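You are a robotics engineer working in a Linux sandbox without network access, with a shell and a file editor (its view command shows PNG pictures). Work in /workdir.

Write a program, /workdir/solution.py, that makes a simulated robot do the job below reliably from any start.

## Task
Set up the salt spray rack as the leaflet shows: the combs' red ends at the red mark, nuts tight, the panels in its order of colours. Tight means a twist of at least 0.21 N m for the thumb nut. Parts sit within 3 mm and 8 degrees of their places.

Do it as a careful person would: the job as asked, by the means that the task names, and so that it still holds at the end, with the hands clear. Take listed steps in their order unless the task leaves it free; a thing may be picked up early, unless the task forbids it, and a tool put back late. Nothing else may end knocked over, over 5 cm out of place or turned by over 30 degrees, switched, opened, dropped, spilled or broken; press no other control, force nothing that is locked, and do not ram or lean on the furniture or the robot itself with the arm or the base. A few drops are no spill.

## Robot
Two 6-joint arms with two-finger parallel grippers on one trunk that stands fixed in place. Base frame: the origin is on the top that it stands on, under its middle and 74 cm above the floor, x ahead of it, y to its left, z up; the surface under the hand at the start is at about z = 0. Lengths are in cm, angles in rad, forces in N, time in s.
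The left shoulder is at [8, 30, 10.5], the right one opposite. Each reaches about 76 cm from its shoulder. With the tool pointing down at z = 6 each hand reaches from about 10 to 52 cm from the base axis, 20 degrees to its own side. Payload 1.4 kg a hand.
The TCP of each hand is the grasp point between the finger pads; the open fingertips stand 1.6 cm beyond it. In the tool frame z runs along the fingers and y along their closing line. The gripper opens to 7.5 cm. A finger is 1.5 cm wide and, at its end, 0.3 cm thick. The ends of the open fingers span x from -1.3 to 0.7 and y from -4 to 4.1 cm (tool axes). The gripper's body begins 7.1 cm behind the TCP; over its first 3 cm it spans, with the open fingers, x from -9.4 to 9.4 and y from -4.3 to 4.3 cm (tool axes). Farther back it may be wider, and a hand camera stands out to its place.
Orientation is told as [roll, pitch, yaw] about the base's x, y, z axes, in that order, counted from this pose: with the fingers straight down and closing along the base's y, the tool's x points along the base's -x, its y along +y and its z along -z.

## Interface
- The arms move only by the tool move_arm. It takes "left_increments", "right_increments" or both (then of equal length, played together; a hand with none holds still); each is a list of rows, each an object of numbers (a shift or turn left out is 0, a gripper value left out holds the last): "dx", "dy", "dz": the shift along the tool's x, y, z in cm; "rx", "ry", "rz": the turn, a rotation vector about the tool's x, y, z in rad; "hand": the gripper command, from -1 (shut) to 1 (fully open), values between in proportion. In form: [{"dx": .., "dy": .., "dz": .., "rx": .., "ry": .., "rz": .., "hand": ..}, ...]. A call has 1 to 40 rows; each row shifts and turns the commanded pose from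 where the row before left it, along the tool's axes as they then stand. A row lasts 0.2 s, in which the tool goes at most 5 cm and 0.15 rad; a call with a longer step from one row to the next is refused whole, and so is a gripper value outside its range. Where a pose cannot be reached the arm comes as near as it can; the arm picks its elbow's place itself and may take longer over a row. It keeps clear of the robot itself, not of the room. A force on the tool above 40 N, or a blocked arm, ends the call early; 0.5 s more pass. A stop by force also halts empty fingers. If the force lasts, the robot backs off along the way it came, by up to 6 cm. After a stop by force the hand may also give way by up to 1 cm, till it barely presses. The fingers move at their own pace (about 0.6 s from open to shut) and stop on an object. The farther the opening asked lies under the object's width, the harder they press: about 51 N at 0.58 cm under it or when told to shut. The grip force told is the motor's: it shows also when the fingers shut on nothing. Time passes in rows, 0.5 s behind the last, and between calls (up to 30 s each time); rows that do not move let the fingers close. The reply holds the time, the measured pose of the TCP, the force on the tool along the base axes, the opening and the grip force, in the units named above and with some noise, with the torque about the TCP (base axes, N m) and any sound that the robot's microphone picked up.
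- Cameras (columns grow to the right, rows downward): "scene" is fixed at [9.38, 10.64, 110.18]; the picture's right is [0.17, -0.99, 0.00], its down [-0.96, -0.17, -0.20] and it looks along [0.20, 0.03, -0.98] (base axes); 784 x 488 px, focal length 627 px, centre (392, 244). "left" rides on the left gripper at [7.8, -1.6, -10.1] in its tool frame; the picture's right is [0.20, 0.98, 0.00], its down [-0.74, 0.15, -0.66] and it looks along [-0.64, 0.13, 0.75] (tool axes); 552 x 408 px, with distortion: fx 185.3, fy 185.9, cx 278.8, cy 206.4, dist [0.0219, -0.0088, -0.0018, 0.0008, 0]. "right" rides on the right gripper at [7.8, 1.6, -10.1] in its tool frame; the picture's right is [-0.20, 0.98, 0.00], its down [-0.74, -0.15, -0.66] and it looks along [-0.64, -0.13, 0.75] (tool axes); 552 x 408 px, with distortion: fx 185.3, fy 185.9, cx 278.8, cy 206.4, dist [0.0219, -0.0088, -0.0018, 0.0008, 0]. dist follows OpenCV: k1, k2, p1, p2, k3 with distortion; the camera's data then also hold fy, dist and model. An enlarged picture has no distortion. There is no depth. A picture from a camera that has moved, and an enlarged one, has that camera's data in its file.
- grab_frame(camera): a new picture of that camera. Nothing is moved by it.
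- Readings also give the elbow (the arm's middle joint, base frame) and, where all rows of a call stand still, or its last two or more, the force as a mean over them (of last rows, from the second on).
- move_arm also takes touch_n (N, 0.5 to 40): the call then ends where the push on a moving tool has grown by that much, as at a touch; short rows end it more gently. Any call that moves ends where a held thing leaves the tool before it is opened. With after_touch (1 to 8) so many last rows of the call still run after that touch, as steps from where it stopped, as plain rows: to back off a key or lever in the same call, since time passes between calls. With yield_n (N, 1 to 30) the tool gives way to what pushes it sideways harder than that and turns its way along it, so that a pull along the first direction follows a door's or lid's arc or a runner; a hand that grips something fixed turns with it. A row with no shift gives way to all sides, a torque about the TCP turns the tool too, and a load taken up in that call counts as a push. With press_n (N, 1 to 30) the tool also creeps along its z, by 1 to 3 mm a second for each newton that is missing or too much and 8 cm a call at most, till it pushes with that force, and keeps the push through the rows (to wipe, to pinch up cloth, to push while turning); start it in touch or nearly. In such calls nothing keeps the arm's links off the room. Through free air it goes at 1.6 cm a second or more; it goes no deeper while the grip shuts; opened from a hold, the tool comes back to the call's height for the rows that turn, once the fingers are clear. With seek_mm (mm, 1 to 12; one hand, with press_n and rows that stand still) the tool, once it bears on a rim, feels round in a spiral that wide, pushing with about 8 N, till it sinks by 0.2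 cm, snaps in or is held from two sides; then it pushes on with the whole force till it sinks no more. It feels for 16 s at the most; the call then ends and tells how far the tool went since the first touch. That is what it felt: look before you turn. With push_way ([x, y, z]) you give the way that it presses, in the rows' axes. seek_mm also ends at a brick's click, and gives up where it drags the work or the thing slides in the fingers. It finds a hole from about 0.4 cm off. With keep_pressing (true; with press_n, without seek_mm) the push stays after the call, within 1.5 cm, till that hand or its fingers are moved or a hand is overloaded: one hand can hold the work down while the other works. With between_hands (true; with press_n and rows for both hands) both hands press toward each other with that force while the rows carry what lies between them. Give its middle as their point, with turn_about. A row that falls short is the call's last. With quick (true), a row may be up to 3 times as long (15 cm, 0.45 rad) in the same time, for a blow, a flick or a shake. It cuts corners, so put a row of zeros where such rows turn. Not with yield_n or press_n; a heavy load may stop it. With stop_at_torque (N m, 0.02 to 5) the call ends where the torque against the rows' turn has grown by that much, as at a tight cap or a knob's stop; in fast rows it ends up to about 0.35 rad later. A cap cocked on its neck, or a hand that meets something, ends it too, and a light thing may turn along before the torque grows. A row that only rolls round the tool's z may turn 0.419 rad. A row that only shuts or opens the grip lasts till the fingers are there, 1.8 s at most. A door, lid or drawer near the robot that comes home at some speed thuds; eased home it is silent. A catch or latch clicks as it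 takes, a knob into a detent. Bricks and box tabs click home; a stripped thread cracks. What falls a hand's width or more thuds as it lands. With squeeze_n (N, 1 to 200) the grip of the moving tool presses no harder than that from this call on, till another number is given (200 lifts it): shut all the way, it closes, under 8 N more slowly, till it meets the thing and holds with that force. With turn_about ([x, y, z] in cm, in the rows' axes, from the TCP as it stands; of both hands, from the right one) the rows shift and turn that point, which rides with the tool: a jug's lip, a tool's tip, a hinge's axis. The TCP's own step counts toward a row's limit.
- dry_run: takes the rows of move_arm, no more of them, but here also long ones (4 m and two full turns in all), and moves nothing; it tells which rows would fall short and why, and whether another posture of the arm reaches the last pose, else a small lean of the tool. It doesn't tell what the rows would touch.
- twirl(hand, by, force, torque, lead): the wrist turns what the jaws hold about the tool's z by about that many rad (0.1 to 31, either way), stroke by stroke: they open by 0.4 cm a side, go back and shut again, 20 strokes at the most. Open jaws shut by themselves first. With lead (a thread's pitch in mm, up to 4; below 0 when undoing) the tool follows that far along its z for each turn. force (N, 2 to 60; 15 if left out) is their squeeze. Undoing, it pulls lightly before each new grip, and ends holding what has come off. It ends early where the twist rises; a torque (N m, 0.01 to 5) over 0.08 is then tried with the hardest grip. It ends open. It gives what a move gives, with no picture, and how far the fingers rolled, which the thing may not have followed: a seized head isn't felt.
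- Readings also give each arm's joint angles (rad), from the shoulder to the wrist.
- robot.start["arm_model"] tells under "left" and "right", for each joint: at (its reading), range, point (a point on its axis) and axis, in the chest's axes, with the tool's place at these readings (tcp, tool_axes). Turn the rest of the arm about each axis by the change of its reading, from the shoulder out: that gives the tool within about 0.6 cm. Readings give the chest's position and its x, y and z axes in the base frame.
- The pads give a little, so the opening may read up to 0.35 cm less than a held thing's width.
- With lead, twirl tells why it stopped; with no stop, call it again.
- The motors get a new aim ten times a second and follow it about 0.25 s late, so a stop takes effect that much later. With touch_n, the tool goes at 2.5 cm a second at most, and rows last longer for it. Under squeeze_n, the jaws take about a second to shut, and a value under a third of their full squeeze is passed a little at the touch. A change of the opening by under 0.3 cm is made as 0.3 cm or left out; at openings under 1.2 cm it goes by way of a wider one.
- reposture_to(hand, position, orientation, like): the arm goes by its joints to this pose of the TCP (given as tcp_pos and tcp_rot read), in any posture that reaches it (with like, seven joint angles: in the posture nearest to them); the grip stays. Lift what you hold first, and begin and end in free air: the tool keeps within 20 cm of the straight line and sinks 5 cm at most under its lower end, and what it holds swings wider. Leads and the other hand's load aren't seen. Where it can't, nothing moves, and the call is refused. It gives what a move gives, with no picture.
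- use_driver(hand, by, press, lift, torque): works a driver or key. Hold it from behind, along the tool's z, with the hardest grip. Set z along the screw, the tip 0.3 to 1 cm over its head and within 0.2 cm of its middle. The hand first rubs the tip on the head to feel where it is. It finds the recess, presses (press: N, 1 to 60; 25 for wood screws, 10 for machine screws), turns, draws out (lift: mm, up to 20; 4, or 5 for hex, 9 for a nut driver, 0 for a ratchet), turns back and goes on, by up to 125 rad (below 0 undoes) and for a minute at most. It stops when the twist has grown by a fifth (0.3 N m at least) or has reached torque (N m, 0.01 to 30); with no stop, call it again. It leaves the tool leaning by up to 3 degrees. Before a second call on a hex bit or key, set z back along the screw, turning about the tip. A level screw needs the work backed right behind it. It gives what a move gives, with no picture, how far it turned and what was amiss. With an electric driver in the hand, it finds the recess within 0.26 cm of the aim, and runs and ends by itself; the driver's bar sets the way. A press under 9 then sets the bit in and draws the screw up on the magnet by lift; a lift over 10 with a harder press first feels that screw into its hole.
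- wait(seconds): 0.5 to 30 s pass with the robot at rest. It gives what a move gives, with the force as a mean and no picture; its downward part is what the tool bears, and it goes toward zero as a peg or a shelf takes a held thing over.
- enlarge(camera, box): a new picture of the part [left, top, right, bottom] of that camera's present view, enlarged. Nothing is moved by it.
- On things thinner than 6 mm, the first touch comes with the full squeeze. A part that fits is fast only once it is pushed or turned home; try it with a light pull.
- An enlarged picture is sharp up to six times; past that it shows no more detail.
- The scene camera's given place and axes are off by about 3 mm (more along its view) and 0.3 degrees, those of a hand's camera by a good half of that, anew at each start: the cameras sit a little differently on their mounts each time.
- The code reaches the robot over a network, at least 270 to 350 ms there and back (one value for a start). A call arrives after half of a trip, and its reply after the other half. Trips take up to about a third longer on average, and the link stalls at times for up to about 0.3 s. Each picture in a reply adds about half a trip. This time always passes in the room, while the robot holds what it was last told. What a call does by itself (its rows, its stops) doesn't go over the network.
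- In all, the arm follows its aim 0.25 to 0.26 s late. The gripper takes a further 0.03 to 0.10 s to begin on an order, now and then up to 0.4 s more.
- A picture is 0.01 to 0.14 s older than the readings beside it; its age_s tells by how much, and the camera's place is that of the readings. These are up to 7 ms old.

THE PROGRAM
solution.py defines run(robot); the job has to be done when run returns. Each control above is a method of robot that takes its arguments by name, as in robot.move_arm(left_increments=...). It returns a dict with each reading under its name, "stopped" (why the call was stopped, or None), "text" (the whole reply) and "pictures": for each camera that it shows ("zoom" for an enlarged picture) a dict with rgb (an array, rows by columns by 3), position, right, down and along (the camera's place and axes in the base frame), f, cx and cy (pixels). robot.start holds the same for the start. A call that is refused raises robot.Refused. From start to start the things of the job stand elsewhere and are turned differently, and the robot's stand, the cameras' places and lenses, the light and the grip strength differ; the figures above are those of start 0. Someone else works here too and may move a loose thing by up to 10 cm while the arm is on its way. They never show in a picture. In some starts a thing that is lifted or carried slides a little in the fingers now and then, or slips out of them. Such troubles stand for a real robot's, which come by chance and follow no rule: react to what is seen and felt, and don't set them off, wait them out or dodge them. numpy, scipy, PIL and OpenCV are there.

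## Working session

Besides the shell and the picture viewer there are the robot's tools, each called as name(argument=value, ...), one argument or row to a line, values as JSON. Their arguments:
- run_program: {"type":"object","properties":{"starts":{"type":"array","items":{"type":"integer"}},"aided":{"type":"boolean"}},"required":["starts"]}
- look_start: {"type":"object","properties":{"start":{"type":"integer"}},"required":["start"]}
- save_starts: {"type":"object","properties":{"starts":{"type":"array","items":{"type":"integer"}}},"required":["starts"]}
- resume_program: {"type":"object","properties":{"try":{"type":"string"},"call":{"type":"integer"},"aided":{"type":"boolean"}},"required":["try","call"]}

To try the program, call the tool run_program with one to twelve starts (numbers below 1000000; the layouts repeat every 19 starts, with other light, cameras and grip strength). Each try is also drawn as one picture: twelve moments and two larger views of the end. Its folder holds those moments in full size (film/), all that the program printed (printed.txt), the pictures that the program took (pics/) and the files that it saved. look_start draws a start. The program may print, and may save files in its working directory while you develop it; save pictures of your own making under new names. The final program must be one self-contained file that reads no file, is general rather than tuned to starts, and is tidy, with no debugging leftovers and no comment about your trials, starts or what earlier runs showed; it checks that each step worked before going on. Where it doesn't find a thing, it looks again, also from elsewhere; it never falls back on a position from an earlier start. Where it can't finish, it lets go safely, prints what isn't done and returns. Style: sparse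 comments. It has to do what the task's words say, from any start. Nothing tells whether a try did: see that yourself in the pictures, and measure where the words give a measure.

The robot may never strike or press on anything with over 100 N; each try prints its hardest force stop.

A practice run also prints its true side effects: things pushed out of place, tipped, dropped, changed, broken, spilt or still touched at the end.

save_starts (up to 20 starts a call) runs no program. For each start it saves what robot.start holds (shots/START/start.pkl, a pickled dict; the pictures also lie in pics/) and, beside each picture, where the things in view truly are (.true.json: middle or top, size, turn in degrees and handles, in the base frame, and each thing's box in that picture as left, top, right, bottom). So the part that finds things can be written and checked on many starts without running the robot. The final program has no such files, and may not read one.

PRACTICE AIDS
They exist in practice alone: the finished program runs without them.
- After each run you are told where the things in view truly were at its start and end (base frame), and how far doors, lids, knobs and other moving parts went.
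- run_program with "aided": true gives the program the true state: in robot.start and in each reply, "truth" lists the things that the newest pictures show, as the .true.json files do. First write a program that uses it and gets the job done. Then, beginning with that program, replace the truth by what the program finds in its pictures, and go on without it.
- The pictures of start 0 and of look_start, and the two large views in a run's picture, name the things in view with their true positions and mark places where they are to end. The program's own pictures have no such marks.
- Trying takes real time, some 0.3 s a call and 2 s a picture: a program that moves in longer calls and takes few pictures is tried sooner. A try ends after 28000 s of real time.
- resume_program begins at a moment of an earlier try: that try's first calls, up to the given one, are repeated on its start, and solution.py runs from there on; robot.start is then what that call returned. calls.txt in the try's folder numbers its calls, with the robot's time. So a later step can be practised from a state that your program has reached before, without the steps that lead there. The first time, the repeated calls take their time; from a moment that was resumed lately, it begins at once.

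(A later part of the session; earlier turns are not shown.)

```bash
cd /workdir; cat src/p4_world.py
```

```text
# ---------------------------------------------------------------- what is known

class Thing:
    """Something with an uncertain pose, kept relative to the table, an arm or another thing."""

    def __init__(self, shape, slot, parent=None, local=None):
        self.shape, self.slot, self.parent, self.local = shape, slot, parent, local
        self.colour, self.misses, self.sightings, self.last = None, 0, 0, None
        self.cast, self.tints = np.zeros(2), np.zeros((6, 4))

    def __str__(self):
        return f"{self.colour} panel" if self.colour else self.shape.name

    @property
    def pose(self):
        if isinstance(self.parent, Arm):
            return self.parent.true_tool() @ self.local
        return self.parent.pose @ self.local if self.parent else self.local

    @property
    def known(self):
        return self.local is not None and (not isinstance(self.parent, Thing) or self.parent.known)


class World:
    """A Kalman filter over the arms' reading errors, the cameras' places and the things' poses."""
    PLAY = np.array([0.22, 0.2, 0.2, 0.25, 0.25, 0.25]) * DEG
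    IN_SLOT = spread([0.03, 0.1, 0.02], [0.2, 2, 0.5])

    def __init__(self, robot):
        self.robot = robot
        self.arms = [Arm(robot, "left"), Arm(robot, "right")]
        slots = (np.arange(6) + 6 * i for i in itertools.count())
        for arm in self.arms:
            arm.slot = np.concatenate([next(slots) for _ in range(4)])
        shapes = (LEAFLET, BASE, BLOCK, FUNNEL, CYLINDER, COMB, NUT, BAR, STAND, PANEL)
        self.things = [Thing(s, next(slots)) for s in shapes for _ in range(s.count)]
        self.leaflet, self.base, self.block = self.things[:3]
        self.cameras = {name: Thing(None, next(slots)) for name in ("scene", "left", "right")}
        self.P = np.zeros((next(slots)[0],) * 2)
        self.table = [-30.0, 42.0]
        self.surveyed = False
        self.cells = grid(np.arange(0, 60, 4.0), np.arange(-88, 90, 4.0), [1.0])
        self.interest = np.ones(len(self.cells))
        for panel, x in zip(self.all(PANEL), BLOCK_SLOTS):
            self.put(panel, self.block, shift(x, 0, 0.6), self.IN_SLOT)
        for name, arm in (("scene", None), ("left", self.arms[0]), ("right", self.arms[1])):
            camera = self.cameras[name]
            camera.name, camera.lens = name, Lens(robot.start["pictures"][name])
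            if arm:
                camera.mount = inv(arm.tool(arm.q)) @ camera.lens.given
                self.put(camera, arm, camera.mount, spread(0.18, 0.2))
                offsets, sags = np.array([0.7, 0.7, 0.9, 3, 3, 3]) * DEG, np.array([0, 0.6, 0.6, 0.6, 0.6, 0]) * DEG
                self.P[arm.slot, arm.slot] = np.r_[offsets, sags, self.PLAY, [1.5] * 3, [0.35 * DEG] * 3] ** 2
                self.update(self.locate(arm)[1][:3], np.zeros(3), 0.5 ** 2 * np.eye(3))
                arm.camera = camera
            else:
                self.put(camera, None, camera.lens.given, spread([0.3, 0.3, 0.7], 0.3))

    def all(self, shape):
        return [t for t in self.things if t.shape is shape]

    def known(self):
        return [t for t in self.things if t.known]

    def children(self, parent):
        return [t for t in self.things if t.parent is parent and t.local is not None]

    def other(self, arm):
        return self.arms[arm is self.arms[0]]

    def put(self, thing, parent, local, C):
        thing.parent, thing.local, thing.misses = parent, local, 0
        self.P[thing.slot] = self.P[:, thing.slot] = 0
        self.loosen(thing, C)

    def loosen(self, thing, C):
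        self.P[np.ix_(thing.slot, thing.slot)] += C

    def locate(self, node):
        """A pose, and how it depends on the filter's state."""
        H = np.zeros((6, len(self.P)))
        if node is None:
            return np.eye(4), H
        if isinstance(node, Arm):
            T, J = node.true_tool(), node.jacobian(node.true_angles(node.q))
            H[:, node.slot] = np.hstack([J, J * node.loads(node.q), J, adjoint(inv(T) @ shift(*node.root))])
            return T, H
        T, H = self.locate(node.parent)
        H = adjoint(inv(node.local)) @ H
        H[:, node.slot] += np.eye(6)
        return T @ node.local, H

    def relative(self, thing, to):
        (A, Ha), (B, Hb) = self.locate(to), self.locate(thing)
        M = inv(A) @ B
        return M, Hb - adjoint(inv(M)) @ Ha

    def attach(self, thing, parent):
        self.age()
        thing.local, H = self.relative(thing, parent)
        thing.parent = parent
        self.P[thing.slot] = H @ self.P
        self.P[:, thing.slot] = self.P @ H.T

    def age(self):
        """Play in the joints is forgotten as they move."""
        for arm in self.arms:
            keep, slot = np.exp(-arm.travel / 0.8), arm.slot[12:18]
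            arm.errors[12:18] *= keep
            self.P[slot] *= keep[:, None]
            self.P[:, slot] *= keep
            self.P[slot, slot] += (1 - keep ** 2) * self.PLAY ** 2 + np.minimum(0.4 * arm.travel, 0.1 * DEG) ** 2
            arm.travel[:] = 0

    def surprise(self, H, z, R):
        return z @ np.linalg.solve(H @ self.P @ H.T + R, z)

    def update(self, H, z, R):
        K = np.linalg.solve(H @ self.P @ H.T + R, H @ self.P).T
        self.P = self.P - K @ H @ self.P
        self.P = (self.P + self.P.T) / 2
        change = K @ z
        for arm in self.arms:
            arm.errors = arm.errors + change[arm.slot]
        for thing in self.things + list(self.cameras.values()):
            if thing.local is not None:
                thing.local = thing.local @ twist(change[thing.slot])

    def snapshot(self):
        nodes = self.things + list(self.cameras.values())
        return self.P.copy(), [a.errors.copy() for a in self.arms], [(t, t.parent, t.local) for t in nodes]

    def restore(self, snapshot):
        self.P = snapshot[0].copy()
        for arm, errors in zip(self.arms, snapshot[1]):
            arm.errors = errors.copy()
        for thing, parent, local in snapshot[2]:
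            thing.parent, thing.local = parent, local

    @staticmethod
    def on_table(shape, pose, shifts, yaw):
        """The spread of something that can only slide and turn on the table."""
        A = adjoint(inv(pose) @ shift(*pose[:3, 3]))
        C = A @ spread([shifts, shifts, shape.lift], [0.1, 0.1, yaw]) @ A.T
        if shape.round:
            C[5], C[:, 5], C[5, 5] = 0, 0, 1e-6
        return C

    def slack(self, thing):
        """How far a thing may be from where it was left without being sought anew."""
        if thing.parent is None:
            return self.on_table(thing.shape, thing.pose, 0.25, 40 / norm(np.ptp(np.vstack(thing.shape.corners), axis=0)) ** 1.2)
        if isinstance(thing.parent, Arm):
            A = adjoint(inv(thing.local) @ shift(z=0.8))
            return A @ spread([0.2, 0.05, 0.2], [1, 3, 1]) @ A.T
        return spread(0.06, 0.6)

    def balls(self, arm, q):
        B = arm_balls(arm.side, arm.width)
        F = arm.true_frames(q)[B[:, 4].astype(int)]
        return np.c_[apply(F, B[:, None, :3])[:, 0], B[:, 3:]]

    def cover(self, camera, but=(), pose=None):
        back = inv(camera.pose if pose is None else pose)
        shapes = [(t.shape, back @ t.pose, 0.08) for t in self.known() if t not in but]
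        balls = [np.c_[np.linspace((0, 0, 3), (-24, 0, 60), 16), np.full(16, 4.5)]]
        for arm in self.arms:
            balls.append(np.c_[np.linspace(arm.root - 7 * UP, arm.root + 2 * UP, 3), np.full(3, 5.0)])
            B = self.balls(arm, arm.q)
            if camera.parent is arm:
                tool = inv(camera.local)
                shapes += [(FINGER, tool @ k @ shift(y=arm.width / 2), 0.3) for k in (np.eye(4), MIRROR)]
                shapes.append((PALM, tool, 0.3))
                B = B[B[:, 4] < 2] if pose is None else B[:0]
            balls.append(B[:, :4] + [0, 0, 0, 0.3])
        balls = np.vstack(balls)
        return Cover(shapes, np.c_[apply(back, balls[:, :3]), balls[:, 3]])

    # ------------------------------------------------------------ looking

    def shoot(self, camera, around=None):
        """A picture, enlarged around some points if they are given."""
        if around is None:
            data = self.robot.grab_frame(camera=camera.name)["pictures"][camera.name]
        else:
            wide = camera.lens
            U = np.clip(wide.pixels(apply(inv(camera.pose), around)), 0, wide.size)
            size = wide.size * np.clip((np.ptp(U, axis=0) / wide.size).max(), 0.22, 1)
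            corner = np.clip((U.min(0) + U.max(0) - size) / 2, 0, wide.size - size)
            frame = np.r_[corner, corner + size].astype(int).tolist()
            data = self.robot.enlarge(camera=camera.name, box=frame)["pictures"]["zoom"]
        picture = Picture(data, camera)
        if camera.parent:
            camera.parent.note(camera.parent.q, picture.given @ inv(camera.mount))
        self.age()
        return picture

    def observe(self, picture, thing, leeway=1.0):
        """Refines a thing's pose. True if it is there, False if it is not, None if the picture cannot tell."""
        M, H = self.relative(thing, picture.eye)
        if not picture.may_show(apply(M, thing.shape.spots[:, :3])):
            return None
        C, slack = 2 * H @ self.P @ H.T + spread(0.03, 0.1), leeway ** 2 * self.slack(thing)
        cover = self.cover(picture.eye, [thing])
        fit = Fit(picture, thing.shape, M, C, cover)
        if fit.points >= 25 and fit.quality < 0.8:
            wider = Fit(picture, thing.shape, M, C + slack, cover)
            if wider.points >= 0.7 * fit.points and wider.quality > max(fit.quality + 0.12, 0.62):
                fit = wider
                self.loosen(thing, slack)
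        if fit.points < 25:
            return None
        if fit.quality < 0.5:
            return False if fit.points > 0.4 * fit.contour.whole and fit.contrast < 0.35 else None
        A = adjoint(shift(*fit.contour.X.mean(0)))
        R = fit.noise + A @ spread(0.012 + 0.001 * np.median(fit.contour.Y[:, 2]), 0.1) @ A.T
        if self.surprise(H, fit.shifted, R) > 22:
            if fit.quality < 0.62:
                return None
            self.loosen(thing, 0.1 * slack)
            R = R * max(1, self.surprise(H, fit.shifted, R) / 16)
        self.update(H, fit.shifted, R)
        thing.misses, thing.sightings = 0, thing.sightings + 1
        for patch, total in zip(thing.shape.patches, thing.tints):
            total += picture.tint(apply(fit.M, patch), cover)
        return True

    def bearings(self, picture):
        """Roughly fixes a hand camera's pose by everything known in its picture."""
        camera, H = self.locate(picture.eye)
        C = H @ self.P @ H.T
        if np.trace(C[3:, 3:]) < (1.0 * DEG) ** 2:
            return
        parts = [(t, Contour(picture, t.shape, inv(camera) @ t.pose, self.cover(picture.eye, [t]))) for t in self.known()]
        parts = [(c.Y, c.U, c.N, c.colour) for _, c in parts if len(c.X)]
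        if parts:
            Y, U, N, colour = map(np.concatenate, zip(*parts))
            J = pixel_jacobian(picture, np.eye(4), Y)
            d = align(picture, U, N, colour, J, 1.5 * C + spread(0.2, 0.2))
            J = (J * N[..., None]).sum(1)[colour > 0]
            self.update(H, -d, inv(J.T @ J / max(len(J), 50) + 0.01 * inv(C)) + spread(0.3, 0.3))

    def review(self, picture, things=None):
        """Observes known things; those that are not where they were are sought nearby, or forgotten."""
        before = self.snapshot()
        self.bearings(picture)
        seen = {t: self.observe(picture, t) for t in (self.things if things is None else things) if t.known}
        missed = [t for t, there in seen.items() if there is False and t.parent is None]
        if len(missed) > max(2, list(seen.values()).count(True)):
            self.restore(before)
            return {}
        for thing in missed:
            pose, misses = thing.local, thing.misses + 1
            thing.last, thing.local = pose, None
            if not self.search(picture, thing, within=14):
                thing.local, thing.misses = pose, misses
                if misses > 1:
                    self.forget(thing)
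        return seen

    def forget(self, thing):
        thing.last, thing.parent, thing.local = thing.pose, None, None
        self.interest += 0.05 + 8 * np.exp(-(norm(self.cells[:, :2] - thing.last[:2, 3], axis=1) / 10) ** 2)

    def over_table(self, X):
        return (X[:, 0] > -9) & (X[:, 0] < 64) & (X[:, 1] > self.table[0] - 2) & (X[:, 1] < self.table[1] + 2)

    def measure_table(self, picture):
        X = grid(np.arange(0, 50, 2.0), np.arange(-110, 110, 2.0), [0])
        Y = apply(inv(picture.eye.pose), X)
        U = picture.pixels(Y)
        bare = (Y[:, 2] > 0.6 * norm(Y, axis=1)) & picture.shows(U) & (picture.sample(picture.maps, SOLID, U) < 0.3)
        ys = X[:110, 1][bare.reshape(-1, 110).sum(0) > 5]
        self.table = [min([self.table[0], *ys]), max([self.table[1], *ys])]

    def overlaps(self, shape, pose):
        X = apply(pose, shape.spots[shape.spots[:, 4] > 0, :3])
        for t in self.known():
            Y = apply(inv(t.pose), X)
            if any(np.mean((Y @ S[:, :3].T + S[:, 3]).max(1) < 0.15) > 0.2 for S in t.shape.solids):
                return True
        return False

    def search(self, picture, thing, within=None):
        """Seeks a thing whose place is not known, anywhere or within a distance of its last place."""
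        def allowed(X):
            return self.over_table(X) & (within is None or norm(X[:, :2] - thing.last[:2, 3], axis=1) < within + extent)

        panels = self.children(thing) if thing is self.block else []
        slots = [BLOCK_SLOTS[self.all(PANEL).index(p)] for p in panels]
        shape = make_block(slots) if panels else thing.shape
        body, extent = shape.spots[shape.spots[:, 4] > 0, :3], norm(shape.spots[:, :2], axis=1).max()
        camera, H = self.locate(picture.eye)
        cover, fits = self.cover(picture.eye), []
        for usual, rest in zip([True] + [False] * 3, shape.rests):
            found = [c for c in candidates(picture, camera, shape, rest, cover, allowed) if allowed(apply(c[1], body)).all()]
            for score, pose in found[:4 if usual else 3]:
                A = adjoint(inv(pose) @ camera) @ H
                C = self.on_table(shape, pose, 0.7, 1.5 * shape.pitch / DEG) + A @ self.P @ A.T + spread(0.03, 0.1)
                fit = Fit(picture, shape, inv(camera) @ pose, C, cover)
                quality, contrast = (0.42, 0.15) if panels else (0.62 if usual and within is None else 0.72, 0.3)
                if (fit.points > 30 and fit.quality > quality and fit.contrast > contrast
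                        and fit.points > 0.45 * fit.contour.whole and not self.overlaps(shape, camera @ fit.M)):
                    fits.append((fit.quality + 0.3 * fit.contrast + 0.2 * score + 0.1 * usual, pose, fit))
        for _, pose, fit in sorted(fits, key=lambda f: -f[0])[:2]:
            before = self.snapshot()
            self.put(thing, None, pose, self.on_table(shape, pose, 3.0, 20))
            self.update(self.relative(thing, picture.eye)[1], fit.shifted, 2 * fit.noise + spread(0.1, 0.3))
            if len(panels) == len(BLOCK_SLOTS) and thing.last is not None and thing.last[:2, 0] @ pose[:2, 0] < 0:
                self.put(thing, None, thing.local @ rz(np.pi), self.on_table(shape, thing.local @ rz(np.pi), 0.3, 1))
            for panel, x in zip(panels, slots):
                self.put(panel, thing, shift(x, 0, 0.6), self.IN_SLOT)
                panel.tints[:] = 0
            seen = [self.observe(picture, panel) for panel in panels]
            if seen.count(True) >= min(len(panels), 4) and False not in seen:
                thing.sightings = 1
                return True
            self.restore(before)
        return False

    def search_all(self, picture):
        failed = set()
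        for thing in self.things:
            if thing.local is None and thing.shape not in failed and not self.search(picture, thing):
                failed.add(thing.shape)
        Y = apply(inv(picture.eye.pose), self.cells)
        clear = (Y[:, 2] > 2) & picture.shows(picture.pixels(Y), 20)
        clear[clear] = ~self.cover(picture.eye).hides(Y[clear])
        self.interest[clear] *= 1 - 0.8 * ramp(picture.focal[0] / norm(Y[clear], axis=1), 2, 8)
```

```bash
cd /workdir; cat src/p5_plan.py src/p6_grips.py
```

```text
# ---------------------------------------------------------------- keeping clear

LEVERS = np.array([32.0, 35, 30, 22, 15, 9])
FIXTURES = Shape("fixtures")
FIXTURES.solid(lathe([(5.6, 0), (5.6, 9)], n=12))
FIXTURES.solid(np.vstack([circle(4.2, 9, n=8), circle(5.5, 60, (-22, 0), 8)]))
FIXTURES.solid(box(61, 100, -150, 150, 0, 14))
FIXTURES.solid(box(75, 100, -150, 150, 0, 100))
for _y in (-30, 30):
    FIXTURES.solid(box(2.3, 9.7, _y - 10.2, _y + 10.2, 0, 0.8))
UNSEEN = Shape("unseen")
UNSEEN.solid(box(-10, 80, -150, 150, 0, 12))
UNSEEN.solid(box(52, 80, -150, 150, 0, 30))


def between(X, r, Y, R):
    """The least distance between two sets of balls."""
    X, Y = X.astype(np.float32), Y.astype(np.float32)
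    squares = (X * X).sum(-1)[..., None] - 2 * X @ np.swapaxes(Y, -1, -2) + (Y * Y).sum(-1)[..., None, :]
    return (np.sqrt(np.maximum(squares, 0)) - (R + r[:, None]).astype(np.float32)).min((-1, -2))


class Room:
    """Clearance of an arm and its load; the load may touch what is in touch (None being the table)."""

    def __init__(self, world, arm, without=None, touch=(), partner=None):
        self.arm, self.wall = arm, world.table[1] + 8
        self.balls = arm_balls(arm.side, 0.0)
        own = len(self.balls)
        if arm.held and arm.held is not without:
            B = arm.held.shape.balls
            self.balls = np.vstack([self.balls, np.c_[apply(arm.held.local, B[:, :3]), B[:, 3], np.full(len(B), 6)]])
        index = np.arange(len(self.balls))
        self.carried, self.solids = index >= own, []
        self.finger = np.select([index < len(FINGER.balls), index < 2 * len(FINGER.balls)], [1, -1], 0)
        self.add(FIXTURES, np.eye(4))
        if not world.surveyed:
            self.add(UNSEEN, np.eye(4), self.balls[:, 4] < 2)
        for thing in world.known():
            if thing is not without and thing is not arm.held:
                self.add(thing.shape, thing.pose, self.carried & (thing in touch))
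        self.on_table = None in touch
        other = world.other(arm)
        column = np.c_[np.linspace(other.root - 7 * UP, other.root + 2 * UP, 3), np.full(3, 5.5)]
        self.other = np.vstack([world.balls(other, other.q if partner is None else partner)[:, :4], column])

    def add(self, shape, pose, exempt=np.False_):
        for S, V in zip(shape.solids, shape.corners):
            V = apply(pose, V)
            self.solids.append((S @ inv(pose), V.min(0), V.max(0), exempt))

    def points(self, Q, opening=None):
        F = self.arm.true_frames(np.atleast_2d(Q))
        X = np.empty((len(F), len(self.balls), 3))
        for link in np.unique(self.balls[:, 4]):
            on = self.balls[:, 4] == link
            X[:, on] = apply(F[:, int(link)], self.balls[on, :3])
        half = np.reshape(self.arm.width if opening is None else opening, (-1, 1)) / 2
        return X + self.finger[:, None] * (half * F[:, 6, :3, 1])[:, None], F

    def gaps(self, X, r, cap, exempting=True):
        """The distance of each set of balls from the things in the room."""
        gap = np.minimum(self.wall - X[..., 1] - r, cap)
        low, high = X.min(0) - r[:, None] - cap, X.max(0) + r[:, None] + cap
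        for planes, lo, hi, exempt in self.solids:
            near = np.flatnonzero(((high > lo) & (low < hi)).all(1) & ~(exempt if exempting else np.False_))
            if len(near):
                Y = X[:, near]
                outside = np.maximum(lo - Y, Y - hi).max(2)
                i, j = np.nonzero(outside - r[near] < cap)
                d = np.maximum((Y[i, j] @ planes[:, :3].T + planes[:, 3]).max(1), outside[i, j]) - r[near[j]]
                gap[i, near[j]] = np.minimum(gap[i, near[j]], d)
        return gap.min(1)

    def clearance(self, Q, cap=4.0, opening=None):
        X, F = self.points(Q, opening)
        r, hand = self.balls[:, 3], self.balls[:, 4] == 6
        height = X[..., 2] - r + 99 * (self.carried & self.on_table)
        height += np.abs(self.finger) * np.interp(height, (0.05, 0.2, 1.2), (0, 0.7, 0))
        gap = np.minimum(height.min(1), self.gaps(X, r, cap))
        read = self.arm.frames(np.atleast_2d(Q))  # the robot keeps clear of itself by its readings
        Y = apply(read[:, 6] @ inv(F[:, 6]), X[:, hand])
        for a, b, radius in ((self.arm.root * [1, 1, 0], self.arm.root, 5.4), (read[:, 1, None, :3, 3], read[:, 2, None, :3, 3], 3.9)):
            t = np.clip(((Y - a) * (b - a)).sum(-1) / ((b - a) ** 2).sum(-1), 0, 1)
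            gap = np.minimum(gap, (norm(Y - a - t[..., None] * (b - a), axis=-1) - radius - r[hand]).min(1))
        C, R = self.other[:, :3], self.other[:, 3]
        reach = r[:, None, None] + R[:, None] + cap
        close = ((X.max(0)[:, None] + reach > C) & (X.min(0)[:, None] - reach < C)).all(2)
        mine, theirs = close.any(1), close.any(0)
        if mine.any():
            gap = np.minimum(gap, between(X[:, mine], r[mine], C[theirs], R[theirs]))
        return gap

    def route(self, start, goal):
        """Joint waypoints that keep clear, the more so the farther they are from both ends."""
        ends = np.array([start, goal])
        tight, tips = self.clearance(ends), self.arm.true_tool(ends)

        def spare(Q):
            away = norm(self.arm.true_tool(Q)[:, None, :3, 3] - tips[:, :3, 3], axis=2)
            return self.clearance(Q, 2.5) - np.minimum((np.minimum(tight, 0.8 * tight) - 0.05 + 0.2 * away).min(1), 2.2)

        for count in (60, 200, 600):
            t = np.clip(RNG.uniform(-0.4, 1.4, (count, 1)), 0, 1)
            lift = RNG.uniform(0, 1, (count, 1)) ** 2 * [0, -0.55, -0.35, 0, 0, 0]
            noise = RNG.normal(size=(count, 6)) * RNG.choice([0.03, 0.1, 0.3], (count, 1))
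            drawn = start + t * (goal - start) + lift + noise
            end = RNG.integers(2, size=count)
            raised, room = self.arm.reach(shift(*(RNG.normal(size=(3, count)) * 2 + RNG.uniform(2, 14, count) * UP[:, None]))
                                          @ tips[end] @ ry(RNG.normal(size=count) * 0.3))
            nodes = np.clip(np.vstack([drawn, raised[room > 0]]), LOW, HIGH)
            nodes = np.vstack([ends, nodes[spare(nodes) > 0]])
            X = self.points(nodes)[0]
            lowness = ramp((X[..., 2] - self.balls[:, 3]).min(1), 13, 4)
            length = norm((nodes[:, None] - nodes) * LEVERS, axis=2)
            cost = length * (1 + lowness + lowness[:, None]) + 4
            checked = np.zeros(cost.shape, bool)
            for _ in range(count * 2):
                total, before = dijkstra(cost, indices=0, return_predecessors=True)
                if total[1] > 1e5:
                    break
                chain = [1]
                while chain[0] != 0:
                    chain.insert(0, before[chain[0]])
                for i, j in zip(chain, chain[1:]):
                    if not checked[i, j]:
                        checked[i, j] = checked[j, i] = True
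                        if spare(np.linspace(nodes[i], nodes[j], int(length[i, j] / 1.2) + 3)[1:-1]).min() < 0:
                            cost[i, j] = cost[j, i] = 1e6
                            break
                else:
                    return nodes[chain]
        raise Trouble(f"no clear way for the {self.arm.name} arm")

    def paced(self, corners):
        """Rows along a route, shorter where there is little room."""
        rows = []
        for a, b in zip(corners, corners[1:]):
            length = norm((b - a) * LEVERS)
            s = np.linspace(0, length, int(length / 0.7) + 3)
            Q = np.linspace(a, b, len(s))
            pace = np.minimum(0.5 + self.clearance(Q), 1.5 + 0.6 * np.minimum(s, length - s))
            time = np.r_[0, np.cumsum(np.diff(s) / np.maximum(pace[1:], 0.6))]
            marks = np.linspace(0, time[-1], int(time[-1]) + 2)[1:]
            rows += list(a + np.interp(marks, time, s / max(length, 1e-9))[:, None] * (b - a))
        return rows



# ---------------------------------------------------------------- grips

class Handling:
    """How a part is held and set in: its grips (tool poses in its frame), and how deep and exact its seat is."""

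    def __init__(self, shape, squeeze, depth, tolerance, relays):
        self.shape, self.squeeze, self.depth = shape, squeeze, depth
        self.tolerance = np.array(tolerance) * np.repeat([1, DEG], 3)
        self.relays = np.array([shape.rests[i] for i in relays])
        self.twins = rz(np.arange(0, 360, 15) * DEG) if shape.round else np.array(shape.twins)
        self.rows = []

    def add(self, frame, width, pitches, beyond, cost=0.0, per_pitch=0.3, final=180, skews=(0,)):
        """Grips that close along the frame's y, with its origin so far beyond the TCP.

        Those pitched by more than final cannot set the part in; skewed fingers turn it as they shut."""
        hand = arm_balls(0, min(width + 1.0, OPEN))
        hand = hand[hand[:, 4] == 6]
        for pitch, flip in itertools.product(pitches, (0,) if self.shape.round else (0, np.pi)):
            G = ry(pitch * DEG) @ rz(flip) @ DOWN @ shift(z=-beyond)
            X = apply(frame @ G, hand[:, :3])
            if min(((X @ S[:, :3].T + S[:, 3]).max(1) - hand[:, 3]).min() for S in self.shape.solids) > 0.1:
                self.rows += [(frame @ G, frame @ rz(skew * DEG) @ G, width, width + abs(skew) / 25,
                               cost + per_pitch * abs(pitch) / 30 + abs(skew) / 7, 0 if abs(pitch) <= final else np.inf)
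                              for skew in skews]
        self.grips, self.approaches, self.widths, self.spans, self.costs, self.final = map(np.array, zip(*self.rows))


def make_handling():
    comb = Handling(COMB, 200, 0.5, (0.07, 0.05, 0.12, 1.5, 0.4, 0.15), [0])
    for x in (-9, -6, -3, -1.5, 0, 1.5, 3, 6, 9):
        comb.add(shift(x, 0, 2.05), 1.2, range(-40, 41, 10), 0.7, 0.04 * x * x, 0.5, final=180 if abs(x) < 7 else -1)
    for x, k in itertools.product((-7, -3, 3, 7), (-1, 1)):
        comb.add(shift(x, 0, 1.6) @ rx(k * np.pi / 2), 3.2, range(-30, 31, 15), 1.35, 2 + 0.04 * x * x, final=-1)
    bar = Handling(BAR, 200, 2.5, (0.07, 0.07, 0.15, 1.2, 1.2, 1.5), [0])
    for y, (beyond, cost) in itertools.product((-2.6, -1.5, -0.75, 0, 0.75, 1.5, 2.6), ((1.37, 0), (1.6, 0.6))):
        bar.add(shift(y=y) @ rz(np.pi / 2), 2.0, range(-40, 41, 10), beyond, cost + 0.3 * abs(y), 0.5,
                skews=(0,) if cost or abs(y) == 0.75 else (-25, 0, 25))
    for y in (-2, 0, 2):
        bar.add(shift(y=y) @ ry(np.pi / 2) @ rz(np.pi / 2), 1.0, range(-45, 46, 15), 1.2, 2, final=-1)
    nut = Handling(NUT, 200, 0.8, (0.05, 0.05, 0.12, 1.0, 1.0, 4), [0, 1, 2])
    nut.add(shift(z=1.1), 2.8, range(-180, 180, 15), 1.1, 0, 0.5, final=0)
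    nut.add(shift(z=0.8) @ rx(np.pi / 2), 1.6, (0,), 1.0, 2, final=-1)
    cylinder = Handling(CYLINDER, 25, 0.55, (0.06, 0.06, 0.12, 1.0, 1.0, 4), [0])
    for z, cost in ((8.4, 0), (7, 0.2), (5.5, 0.5), (3, 1)):
        cylinder.add(shift(z=z), 2.9, range(-130, 131, 10), 0.3, cost, 0.2)
    funnel = Handling(FUNNEL, 15, 4.4, (0.08, 0.08, 0.12, 1.0, 1.0, 4), [2])
    funnel.add(shift(z=7.4), 5.8, range(-180, 180, 5), 0.5, 0, 0.2)
    funnel.add(shift(z=1.8), 0.8, [k * p for k in (-1, 1) for p in range(80, 181, 20)], 0.9, 1, 0, final=-1)
    panel = Handling(PANEL, 200, 2.45, (0.06, 0.1, 0.15, 0.8, 1.0, 0.7), [])
    for y, z, cost in ((0, 8.7, 0), (1.1, 8.7, 0.1), (2.2, 8.7, 0.3), (2.8, 7.8, 1), (2.2, 7, 0.6), (2.2, 5, 1), (2.2, 2.5, 2)):
        for k in (-1, 1) if y else (1,):
            pitches = [p for p in range(-176, 180, 8) if np.sin(p * DEG) * -k * y / 3.5 + np.cos(p * DEG) * (z - 5) / 5 > 0.3]
            panel.add(shift(0, k * y, z) @ rz(np.pi / 2), 0.2, pitches, 0.7, cost, 0.2)
    for z in (9, 7.5, 6):
        panel.add(shift(z=z), 7.0, range(-50, 51, 10), 0.7, 3.5, 0.2)
    return {h.shape: h for h in (comb, bar, nut, cylinder, funnel, panel)}


HANDLING = make_handling()
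BACK, LET_GO = 3.5, 0.6
Place = namedtuple("Place", "parent pose depth")
Way = namedtuple("Way", "cost arm family twin opening")


def frame_of(place):
    return place.parent.pose @ place.pose if place.parent else place.pose


def lift_for(place):
    return (place.depth + 1.2) * frame_of(place)[:3, 2] if place.parent else 3 * UP


def lift_of(thing):
    """The shift that takes a thing clear of where it lies."""
    if isinstance(thing.parent, Thing):
        return (HANDLING[thing.shape].depth + 1.2) * thing.pose[:3, 2] * np.sign(thing.pose[2, 2])
    return 3 * UP


def strain(arm, T, lift):
    """Joint angles at, behind and above tool poses, and a cost for nearness to limits and for a low camera."""
    q, room = arm.reach(np.stack([T, T @ shift(z=-BACK), shift(*lift) @ T]))
    room, height = room.min(0), T[..., 2, :3] @ arm.camera.local[:3, 3]
    return q, np.where(room > 0.03, 1.2 * ramp(room, 0.3, 0.03) + 1.5 * ramp(height, 8, 0), np.inf)


def first(items):
    return items[0]


class Planner:
    """Finds the next move that brings a part toward its place: directly, by way of a rest or from hand to hand.

    A plan is its cost, the first grip and what is then to be done with the part."""

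    def __init__(self, world, thing, chance):
        self.world, self.thing, self.chance = world, thing, chance
        self.handling = HANDLING[thing.shape]
        self.grips = self.handling.grips.copy()
        self.holder = thing.parent if isinstance(thing.parent, Arm) else None
        if self.holder:
            self.grips[self.holder.family] = inv(thing.local)
        self.rooms = {arm: Room(world, arm, without=thing, partner=REST) for arm in world.arms}

    def ways(self, arm, pose, grips, spans, costs, lift, gaps, limit):
        """For each grip the cheapest way to use it on the part at a pose; costs only rank the grips."""
        families = np.flatnonzero(np.isfinite(costs))
        q, cost = strain(arm, (pose @ self.handling.twins)[:, None] @ grips[families], lift)
        rank = (cost + costs[families] - 0.4 * RNG.gumbel(size=cost.shape)).ravel()
        j, i = np.unravel_index(np.argsort(rank)[:min(limit, np.isfinite(rank).sum())], cost.shape)
        found = {}
        for gap, extra in gaps if len(i) else ():
            opening = np.minimum(spans[families[i]] + gap, OPEN)
            clear = np.min([self.rooms[arm].clearance(Q[j, i], 1.5, opening) for Q in q], 0)
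            total = cost[j, i] + extra + 2 * ramp(clear, 1.0, 0.1) + self.chance * RNG.uniform(size=len(i))
            for k in np.flatnonzero(clear > 0.08):
                way = Way(total[k], arm, families[i[k]], j[k], opening[k])
                found[way.family] = min(way, found.get(way.family, way), key=first)
        return found

    def taking(self, arm, pose, costs, lift, limit):
        return self.ways(arm, pose, self.handling.approaches, self.handling.spans, costs, lift, ((2.0, 0), (1.1, 0.8)), limit)

    def leaving(self, arm, pose, costs, lift, limit):
        return self.ways(arm, pose, self.grips, self.handling.widths, costs, lift, ((LET_GO, 0),), limit)

    def costs(self, ways):
        costs = self.handling.costs + np.inf
        costs[list(ways)] = [w.cost + self.handling.costs[w.family] for w in ways.values()]
        return costs

    def starts(self, arm, costs, limit):
        if self.holder:
            return {arm.family: Way(0.0, arm, arm.family, 0, 0)} if arm is self.holder else {}
        return self.taking(arm, self.thing.pose, costs, lift_of(self.thing), limit)

    def plan(self, place):
        arms, h = self.world.arms, self.handling
        target, lift, options = frame_of(place), lift_for(place), [(np.inf, None, None)]
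        for limit in (200, 500, 1500):
            ends = {arm: self.leaving(arm, target, h.costs + h.final, lift, limit) for arm in arms}
            if self.holder:
                only = np.where(np.arange(len(h.costs)) == self.holder.family, h.final, np.inf)
                ends[self.holder].update(self.leaving(self.holder, target, only, lift, limit))
            for arm in arms:
                options += [(start.cost + ends[arm][f].cost + h.costs[f], start, (place, h.twins[ends[arm][f].twin]))
                            for f, start in self.starts(arm, self.costs(ends[arm]), limit // 2).items() if f in ends[arm]]
            if min(options, key=first)[0] > 6:
                starts = {arm: self.starts(arm, h.costs, limit) for arm in arms}
                options += self.relays(starts, ends, limit // 6)
                if min(options, key=first)[0] > 14 and self.thing.shape is not NUT:
                    for giver, taker in (arms, arms[::-1]):
                        options += self.handovers(starts[giver], ends[taker], 30 * limit)
            if len(options) > 1:
                return min(options, key=first)
        return None

    def aside(self, point):
        """A plan to put the part down well away from a point."""
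        starts = {arm: self.starts(arm, self.handling.costs, 400) for arm in self.world.arms}
        options = [(cost + extra + 8 * ramp(norm(frame_of(place)[:2, 3] - point[:2]), 18, 5), start, (place, rest @ twin))
                   for extra, place, rest in self.stopovers([starts], point)
                   for cost, start, twin in self.settings(starts, place, rest, 60)]
        return min(options, key=first, default=None)

    def draw(self, ways, size):
        costs = self.costs(ways)
        odds = np.exp(-0.7 * (costs - costs.min()))
        families = RNG.choice(len(costs), size, p=odds / odds.sum())
        return families, costs[families], RNG.integers(len(self.handling.twins), size=size)

    def holders(self):
        """Slots and sockets in which the part can wait, with what that costs."""
        world, shape = self.world, self.thing.shape
        places = []
        if shape is PANEL:
            places = [(4, Place(world.base, pose, self.handling.depth)) for pose in SEATS[PANEL]]
            places += [(8, Place(world.block, shift(x, 0, 0.6), 2.0)) for x in BLOCK_SLOTS]
        if shape is FUNNEL:
            places = [(3, Place(world.all(STAND)[0], shift(x, 0, 1.0), 3.8)) for x in (-4.5, 4.5)]
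        taken = [t.pose[:3, 3] for t in world.all(shape) if t.known and not isinstance(t.parent, Arm)]
        return [(cost, place, np.eye(4)) for cost, place in places
                if place.parent.known and all(norm(frame_of(place)[:3, 3] - p) > 2 for p in taken)]

    def stopovers(self, sides, avoid=None):
        """Places to put the part down that promise to suit the grips of all these sides."""
        h, balls, count = self.handling, self.thing.shape.balls, 700
        if not len(h.relays):
            return self.holders()
        y = np.clip(RNG.normal(size=count) * RNG.choice([10, 35], count), self.world.table[0] + 12, self.world.table[1] - 12)
        spots = shift(RNG.uniform(8, 50, count), y) @ rz(RNG.uniform(0, 2 * np.pi, count))
        rests = h.relays[RNG.integers(len(h.relays), size=count)]
        X = apply(spots @ rests, balls[:, :3])
        gap = self.rooms[self.world.arms[0]].gaps(X, balls[:, 3], 3.0, exempting=False)
        free = (gap > 1.5) & (X[..., 0].min(1) > 0) & (np.abs(X[..., 1]).max(1) < 75)
        for point, distance in [(arm.root, 9) for arm in self.world.arms] + [(avoid, 12)] * (avoid is not None):
            free &= norm(X[..., :2] - point[:2], axis=2).min(1) > distance
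        spots, rests, crowding = spots[free], rests[free], ramp(gap[free], 3, 1.5)
        guess = crowding
        for side in sides:
            least = np.full(len(spots), np.inf)
            for arm, ways in side.items():
                if ways and len(spots):
                    families, costs, twins = self.draw(ways, (len(spots), 20))
                    T = (spots @ rests)[:, None] @ h.twins[twins] @ self.grips[families]
                    least = np.minimum(least, (strain(arm, T, 3 * UP)[1] + costs).min(1))
            guess = guess + least
        return self.holders() + [(3 + crowding[k], Place(None, spots[k], 0.0), rests[k])
                                 for k in np.argsort(guess)[:min(8, np.isfinite(guess).sum())]]

    def settings(self, starts, place, rest, limit):
        h = self.handling
        for arm, ways in starts.items():
            costs = self.costs(ways) + (h.final if place.parent else 0)
            for family, way in self.leaving(arm, frame_of(place) @ rest, costs, lift_for(place), limit).items():
                yield way.cost + costs[family], ways[family], h.twins[way.twin]

    def relays(self, starts, ends, limit):
        for extra, place, rest in self.stopovers([starts, ends]):
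            down = min(self.settings(starts, place, rest, limit), key=first, default=None)
            up = [way.cost + self.costs(ways)[family] for arm, ways in ends.items() if down and ways for family, way
                  in self.taking(arm, frame_of(place) @ rest, self.costs(ways), lift_for(place), limit).items()]
            if up:
                yield extra + down[0] + min(up), down[1], (place, rest @ down[2])

    def handovers(self, starts, ends, count):
        if not starts or not ends:
            return
        giver, taker, h = next(iter(starts.values())).arm, next(iter(ends.values())).arm, self.handling
        (a, cost_a, _), (b, cost_b, twins) = self.draw(starts, count), self.draw(ends, count)
        Q = RNG.uniform([0.4, -0.6, -0.8, -1.6, -1.0, -1.7], [1.4, 0.7, 1.0, -0.25, 1.0, 1.7], (count, 6))
        A = giver.true_tool(Q * [-giver.side, 1, 1, 1, 1, 1])
        B = A @ inv(self.grips[a]) @ h.twins[twins] @ h.approaches[b]
        (qa, strain_a), (qb, strain_b) = strain(giver, A, 0 * UP), strain(taker, B, 0 * UP)
        cost = cost_a + cost_b + 0.5 * (strain_a + strain_b) + ramp(A[:, 2, 3], 20, 40)
        k = RNG.permutation(np.flatnonzero(np.isfinite(cost) & (A[:, 2, 3] > 14) & (h.spans == h.widths)[b]))[:count // 12]
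        if not len(k):
            return
        opening = np.minimum(h.widths[b[k]] + 2.0, OPEN)
        give, take, clear = self.rooms[giver], self.rooms[taker], np.full(len(k), 2.0)
        for i, j in ((0, 0), (0, 1), (1, 0)):
            n = np.flatnonzero(clear > 0.5)
            X, Y = give.points(qa[i, k[n]], h.widths[a[k[n]]] + 1.2)[0], take.points(qb[j, k[n]], opening[n])[0]
            clear[n] = np.minimum.reduce([clear[n], between(X, give.balls[:, 3], Y, take.balls[:, 3]),
                                          X[..., 2].min(1) - 6, Y[..., 2].min(1) - 6]) if len(n) else 0
        total = 8 + cost[k] + 3 * ramp(clear, 2, 0.5)
        for n in [n for n in np.argsort(total) if clear[n] > 0.5][:8]:
            i, carried = k[n], apply(A[k[n]] @ inv(self.grips[a[k[n]]]), h.shape.balls[:, :3])
            alone = [Room(self.world, arm, self.thing, partner=REST * [0, 3, 1, 1, 1, 1]).clearance(q[:2, i], 2.0).min()
                     for arm, q in ((giver, qa), (taker, qb))]
            if min(*alone, give.gaps(carried[None], h.shape.balls[:, 3], 2.0, exempting=False)[0]) > 1.5:
                yield total[n], starts[a[i]], (A[i], Way(0.0, taker, b[i], twins[i], opening[n]))


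def next_move(world, parts, place, fixed, chance):
    """A thing and a plan for it: the handiest of some equal parts, or else a loose thing that is in the way."""
    held = [arm.held for arm in world.arms if arm.held]
    if held and held[0] not in parts:
        return held[0], Planner(world, held[0], chance).aside(held[0].last[:3, 3])
    parts = held or [t for t in parts if t.known]
    plans = [(thing, plan) for thing in parts if (plan := Planner(world, thing, chance).plan(place))]
    if plans:
        return min(plans, key=lambda p: p[1][0])
    if held:
        return held[0], Planner(world, held[0], chance).aside(held[0].last[:3, 3])
    points = np.array([t.pose[:3, 3] for t in parts] + [frame_of(place)[:3, 3]])
    loose = [(norm(points - t.pose[:3, 3], axis=1).min(), t) for t in world.known()
             if t.shape in HANDLING and t.parent is None and t not in parts + fixed]
    for distance, other in sorted(loose, key=first)[:3]:
        pose, other.local = other.local, None
        helps = distance < 18 and any(Planner(world, thing, chance).plan(place) for thing in parts)
        other.local = pose
        if helps and (plan := Planner(world, other, chance).aside(pose[:3, 3])):
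            return other, plan
    return parts[0], Planner(world, parts[0], chance).aside(parts[0].pose[:3, 3])
```

```bash
cd /workdir; sed -n 1,260p src/p7_job.py
```

```text
# ---------------------------------------------------------------- the job

COLOURS = {"red": (0.6, 0, -1.1), "blue": (-0.3, 0.38, -1.0), "green": (-0.55, -0.3, -0.75),
           "gold": (0.1, -0.45, -0.7), "silver": (-0.1, -0.02, -0.7), "black": (-0.05, -0.03, -1.35)}

THREAD, PITCH, TIGHT = 0.7, 0.125, 0.35
NUT_GRIP, NUT_OPENING = 2.45, 3.7


def name_colours(tints):
    """Gives six tints one name each, or None if that is in doubt."""
    if tints[:, 3].min() < 40:
        return None
    cost = (((tints[:, None, :3] / tints[:, None, 3:] - np.array(list(COLOURS.values()))) * [1, 1, 0.5]) ** 2).sum(2)
    orders = np.array(list(itertools.permutations(range(6))))
    totals = cost[np.arange(6), orders].sum(1)
    best, second = np.argsort(totals)[:2]
    return [list(COLOURS)[i] for i in orders[best]] if totals[second] - totals[best] > 0.06 else None


def around(point, radius):
    return point + box(-radius, radius, -radius, radius, -0.5 * radius, 0.5 * radius)


def moved(shape, A, B):
    corners = np.vstack(shape.corners)
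    return norm(apply(A, corners) - apply(B, corners), axis=1).max()


class Job:
    def __init__(self, robot):
        self.robot, self.world = robot, World(robot)
        self.arms, self.base = self.world.arms, self.world.base
        self.placed = {}

    # ------------------------------------------------------------ moving

    def travel(self, arm, q, touch=()):
        room = Room(self.world, arm, touch=touch)
        arm.follow(room.paced(room.route(arm.q, q)))

    def glide(self, arm, poses, step=0.8, learn=False):
        """Moves the tool along straight lines through some poses."""
        rows, last = [], arm.true_tool()
        for pose in poses:
            d = untwist(inv(last) @ pose)
            count = int(max(norm(d[:3]), 12 * norm(d[3:])) / step) + 1
            rows += [blend(last, pose, t) for t in np.arange(1, count + 1) / count]
            last = pose
        Q, room = arm.reach(np.array(rows))
        if room[-1] < -0.03:
            raise Trouble(f"out of reach of the {arm.name} arm")
        arm.follow(np.clip(Q, LOW, HIGH), learn)

    def stand_off(self, arm, pose, distances):
        """Goes to the first of the poses at these distances that is in reach and clear."""
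        Q, room = arm.reach(np.array([pose(d) for d in distances]))
        clear = Room(self.world, arm).clearance(Q, 1.0)
        good = np.flatnonzero((room > 0.01) & (clear >= clear[-1] - 0.05))
        if not len(good):
            raise Trouble(f"out of reach of the {arm.name} arm")
        self.travel(arm, Q[good[0]])
        return distances[good[0]]

    def park(self, arm):
        if np.abs(arm.q - REST).max() > 0.1:
            self.travel(arm, REST)

    # ------------------------------------------------------------ looking

    def look(self, camera, points=None, things=None):
        picture = self.world.shoot(camera, points)
        seen = self.world.review(picture, things)
        if things is None:
            if not self.world.surveyed:
                self.world.measure_table(picture)
            self.world.search_all(picture)
        return seen

    def viewpoint(self, point):
        """An empty arm and joint angles from which its camera sees a point well."""
        options = []
        for arm in self.arms:
            if not arm.held:
                Q = RNG.uniform([-1.7, -0.9, -0.8, -1.3, -0.7, -1.8], [1.7, 0.9, 1.0, -0.15, 0.7, 1.8], (8000, 6))
                T = arm.true_tool(Q)
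                Y = apply(inv(T @ arm.camera.local), point[None])[:, 0]
                U, rise = arm.camera.lens.pixels(Y), unit((T @ arm.camera.local)[:, :3, 3] - point)[:, 2]
                good = (Y[:, 2] > 10) & (np.abs(U - [276, 105]) < [150, 60]).all(1) & (T[:, 2, 3] > 14)
                cost = np.abs(norm(Y, axis=1) - 24) + 15 * np.abs(rise - 0.8) + RNG.uniform(0, 12, len(Q))
                best = np.flatnonzero(good)[np.argsort(cost[good])[:30]]
                if len(best):
                    options += [(cost[i], arm, Q[i]) for i in best[Room(self.world, arm).clearance(Q[best]) > 3]]
        for _, arm, q in sorted(options, key=first):
            pose = arm.true_tool(q) @ arm.camera.local
            if not self.world.cover(arm.camera, pose=pose).hides(apply(inv(pose), point[None] + 3 * UP))[0]:
                return arm, q
        return min(options, key=first)[1:] if options else None

    def look_at(self, point, radius):
        choice = self.viewpoint(point)
        if choice is None:
            return self.look(self.world.cameras["scene"], around(point, 2 * radius))
        arm, q = choice
        if not self.world.other(arm).held:
            self.park(self.world.other(arm))
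        if not arm.held:
            arm.open(OPEN)
        self.travel(arm, q)
        seen = self.look(arm.camera)
        return {**seen, **{t: s for t, s in self.look(arm.camera, around(point, radius)).items() if s is not None}}

    def look_round(self, wanted, tries):
        """Looks from here and there, most of all where little has been seen, till these things are found."""
        world = self.world
        for _ in range(tries):
            unsure = [t for t in wanted if t.known and t.sightings < 2]
            if unsure:
                self.look_at(unsure[0].pose[:3, 3], 10)
            elif all(t.known for t in wanted):
                return
            else:
                odds = world.interest ** 2 * world.over_table(world.cells)
                self.look_at(world.cells[RNG.choice(len(odds), p=odds / odds.sum())], 12)

    def survey(self):
        world, scene = self.world, self.world.cameras["scene"]
        for arm in self.arms:
            arm.resync()
            arm.follow([arm.q + [0, -0.15, -0.1, 0, 0, 0], REST])
        self.look(scene)
        for y in np.linspace(world.table[0] + 25, world.table[1] - 25, 3):
            self.look(scene, box(5, 58, y - 20, y + 20, 0, 5))
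        for arm in self.arms:
            for swing in (-0.85, 0, 0.85):
                q = REST + [swing * arm.side, 0, 0, 0, 0, 0]
                if Room(world, arm).clearance(q)[0] > 2 and (swing <= 0 or abs(world.table[arm.side > 0]) > 60):
                    self.travel(arm, q)
                    self.look(arm.camera)
            self.park(arm)
        self.look_round(world.things, 14)
        world.surveyed = True

    def colour_order(self):
        """Reads the leaflet's row of panels from the red end, and names the panels."""
        world, panels = self.world, self.world.all(PANEL)
        for _ in range(8):
            order, names = name_colours(world.leaflet.tints), name_colours(np.array([p.tints[0] for p in panels]))
            if order and names:
                for panel, name in zip(panels, names):
                    panel.colour = name
                return [panels[names.index(colour)] for colour in order]
            self.look_round([world.leaflet, world.block], 10)
            thing, point = (world.block, 6 * UP) if order else (world.leaflet, LEAFLET.patches[3][0])
            if thing.known:
                self.look_at(apply(thing.pose, point[None])[0], 10)
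        raise Trouble("the colours cannot be told")

    # ------------------------------------------------------------ taking

    def grasp(self, thing, way):
        world, arm, handling = self.world, way.arm, HANDLING[thing.shape]
        approach, planned = handling.twins[way.twin] @ handling.approaches[way.family], thing.pose

        def goal(back):
            return thing.pose @ approach @ shift(z=-back)

        def check(seen):
            if True not in seen or not thing.known or moved(thing.shape, planned, thing.pose) > 1.3:
                raise Trouble(f"the {thing} is not where it was")

        def close_look():
            return self.look(arm.camera, around(goal(-1)[:3, 3], 3.5), [thing]).get(thing)

        arm.open(way.opening)
        back = self.stand_off(arm, goal, (7, 5, BACK))
        check([self.look(arm.camera).get(thing), thing.known and close_look()])
        above = goal(BACK)
        try:
            self.glide(arm, [goal(back - 1), goal(1.5)], learn=True)
            check([close_look() is not False])
            self.glide(arm, [goal(0)], 0.5)
            arm.settle(arm.reach(goal(0))[0], shift(z=0.8), np.array([0.12, 0.09, 0.12, 0.02, 0.03, 0.02]), 4)
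            arm.shut(handling.squeeze)
            if abs(arm.width + 0.1 - handling.widths[way.family]) > 0.45:
                raise Trouble(f"the fingers missed the {thing}")
        except Trouble:
            arm.open(way.opening)
            self.glide(arm, [above])
            raise
        slip = untwist(inv(goal(0)) @ arm.true_tool()) * [1, 0, 1, 0, 1, 0]
        G, thing.last = handling.grips[way.family], thing.pose
        A = adjoint(G @ shift(z=0.8))
        world.put(thing, arm, inv(G @ twist(slip)), A @ spread([0.15, 0.03, 0.15], [1, 2, 1]) @ A.T)
        arm.held, arm.family = thing, way.family

    def check_hold(self, arm):
        """Makes sure that the part is in the hand, and sees how."""
        thing = arm.held
        for leeway, points in ((1, None), (3, around(arm.true_tool()[:3, 3], 6)), (6, None)):
            if self.world.observe(self.world.shoot(arm.camera, points), thing, leeway):
                return
        raise Trouble(f"the {thing} is not seen in the hand")

    def pick(self, thing, way):
        self.park(self.world.other(way.arm))
        lift = lift_of(thing)
        self.grasp(thing, way)
        self.glide(way.arm, [shift(*lift) @ way.arm.true_tool()], 0.6)
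        self.check_hold(way.arm)

    def let_go(self, arm, thing):
        """Opens as wide as there is room for, and draws back."""
        arm.held = None
        poses = arm.true_tool() @ shift(z=-np.array([0, 1, 2, BACK]))
        room, Q = Room(self.world, arm, without=thing), arm.reach(poses)[0]
        width = min(arm.width, HANDLING[thing.shape].widths.max()) + 0.1
        gaps = [gap for gap in (2.0, 1.2) if room.clearance(Q, 1.0, width + gap).min() > 0.35]
        arm.open(width + max(gaps, default=LET_GO))
        self.glide(arm, poses[-1:])

    def hand_over(self, thing, pose, way):
        giver = thing.parent
        self.park(way.arm)
        self.travel(giver, giver.reach(pose)[0])
        self.check_hold(giver)
        self.grasp(thing, way)
        self.let_go(giver, thing)
        self.check_hold(way.arm)
        self.park(giver)

    # ------------------------------------------------------------ setting down

    def offset(self, thing, place):
        """A part's pose in its place's frame, turned to the nearest pose that looks the same."""
        M = inv(frame_of(place)) @ thing.pose
        if thing.shape.round:
            return M @ rz(-np.arctan2(M[1, 0] - M[0, 1], M[0, 0] + M[1, 1]))
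        return max(M @ np.array(thing.shape.twins), key=np.trace)

    def height(self, thing, place):
        """How far the highest point of a part's underside is above where it belongs."""
        return (apply(self.offset(thing, place), thing.shape.feet) - thing.shape.feet)[:, 2].max()

    def seated(self, thing, place, within=0.25):
        M, middle = self.offset(thing, place), np.vstack(thing.shape.corners).mean(0)[None]
        return (norm(apply(M, middle) - middle) < within and norm(untwist(M)[3:]) < 6 * DEG
                and self.height(thing, place) < within)

    def watch(self, arm, thing, place):
        """Close looks at a part and its seat."""
        things = [place.parent, *self.world.children(place.parent), *([thing] if thing.parent is arm else [])]
        F = frame_of(place) @ shift(z=place.depth)
        spots = {COMB: [(-11, 0, 1, 5), (11, 0, 1, 5)], PANEL: [(0, 0, 1.5, 5)], FUNNEL: [(0, 0, 1.5, 5)]}
        seen = [self.look(arm.camera, around(apply(F, np.array([s[:3]]))[0], s[3]), things)
                for s in spots.get(thing.shape, [(0, 0, 0, 4.5)])]
        return any(s.get(thing) for s in seen)
```

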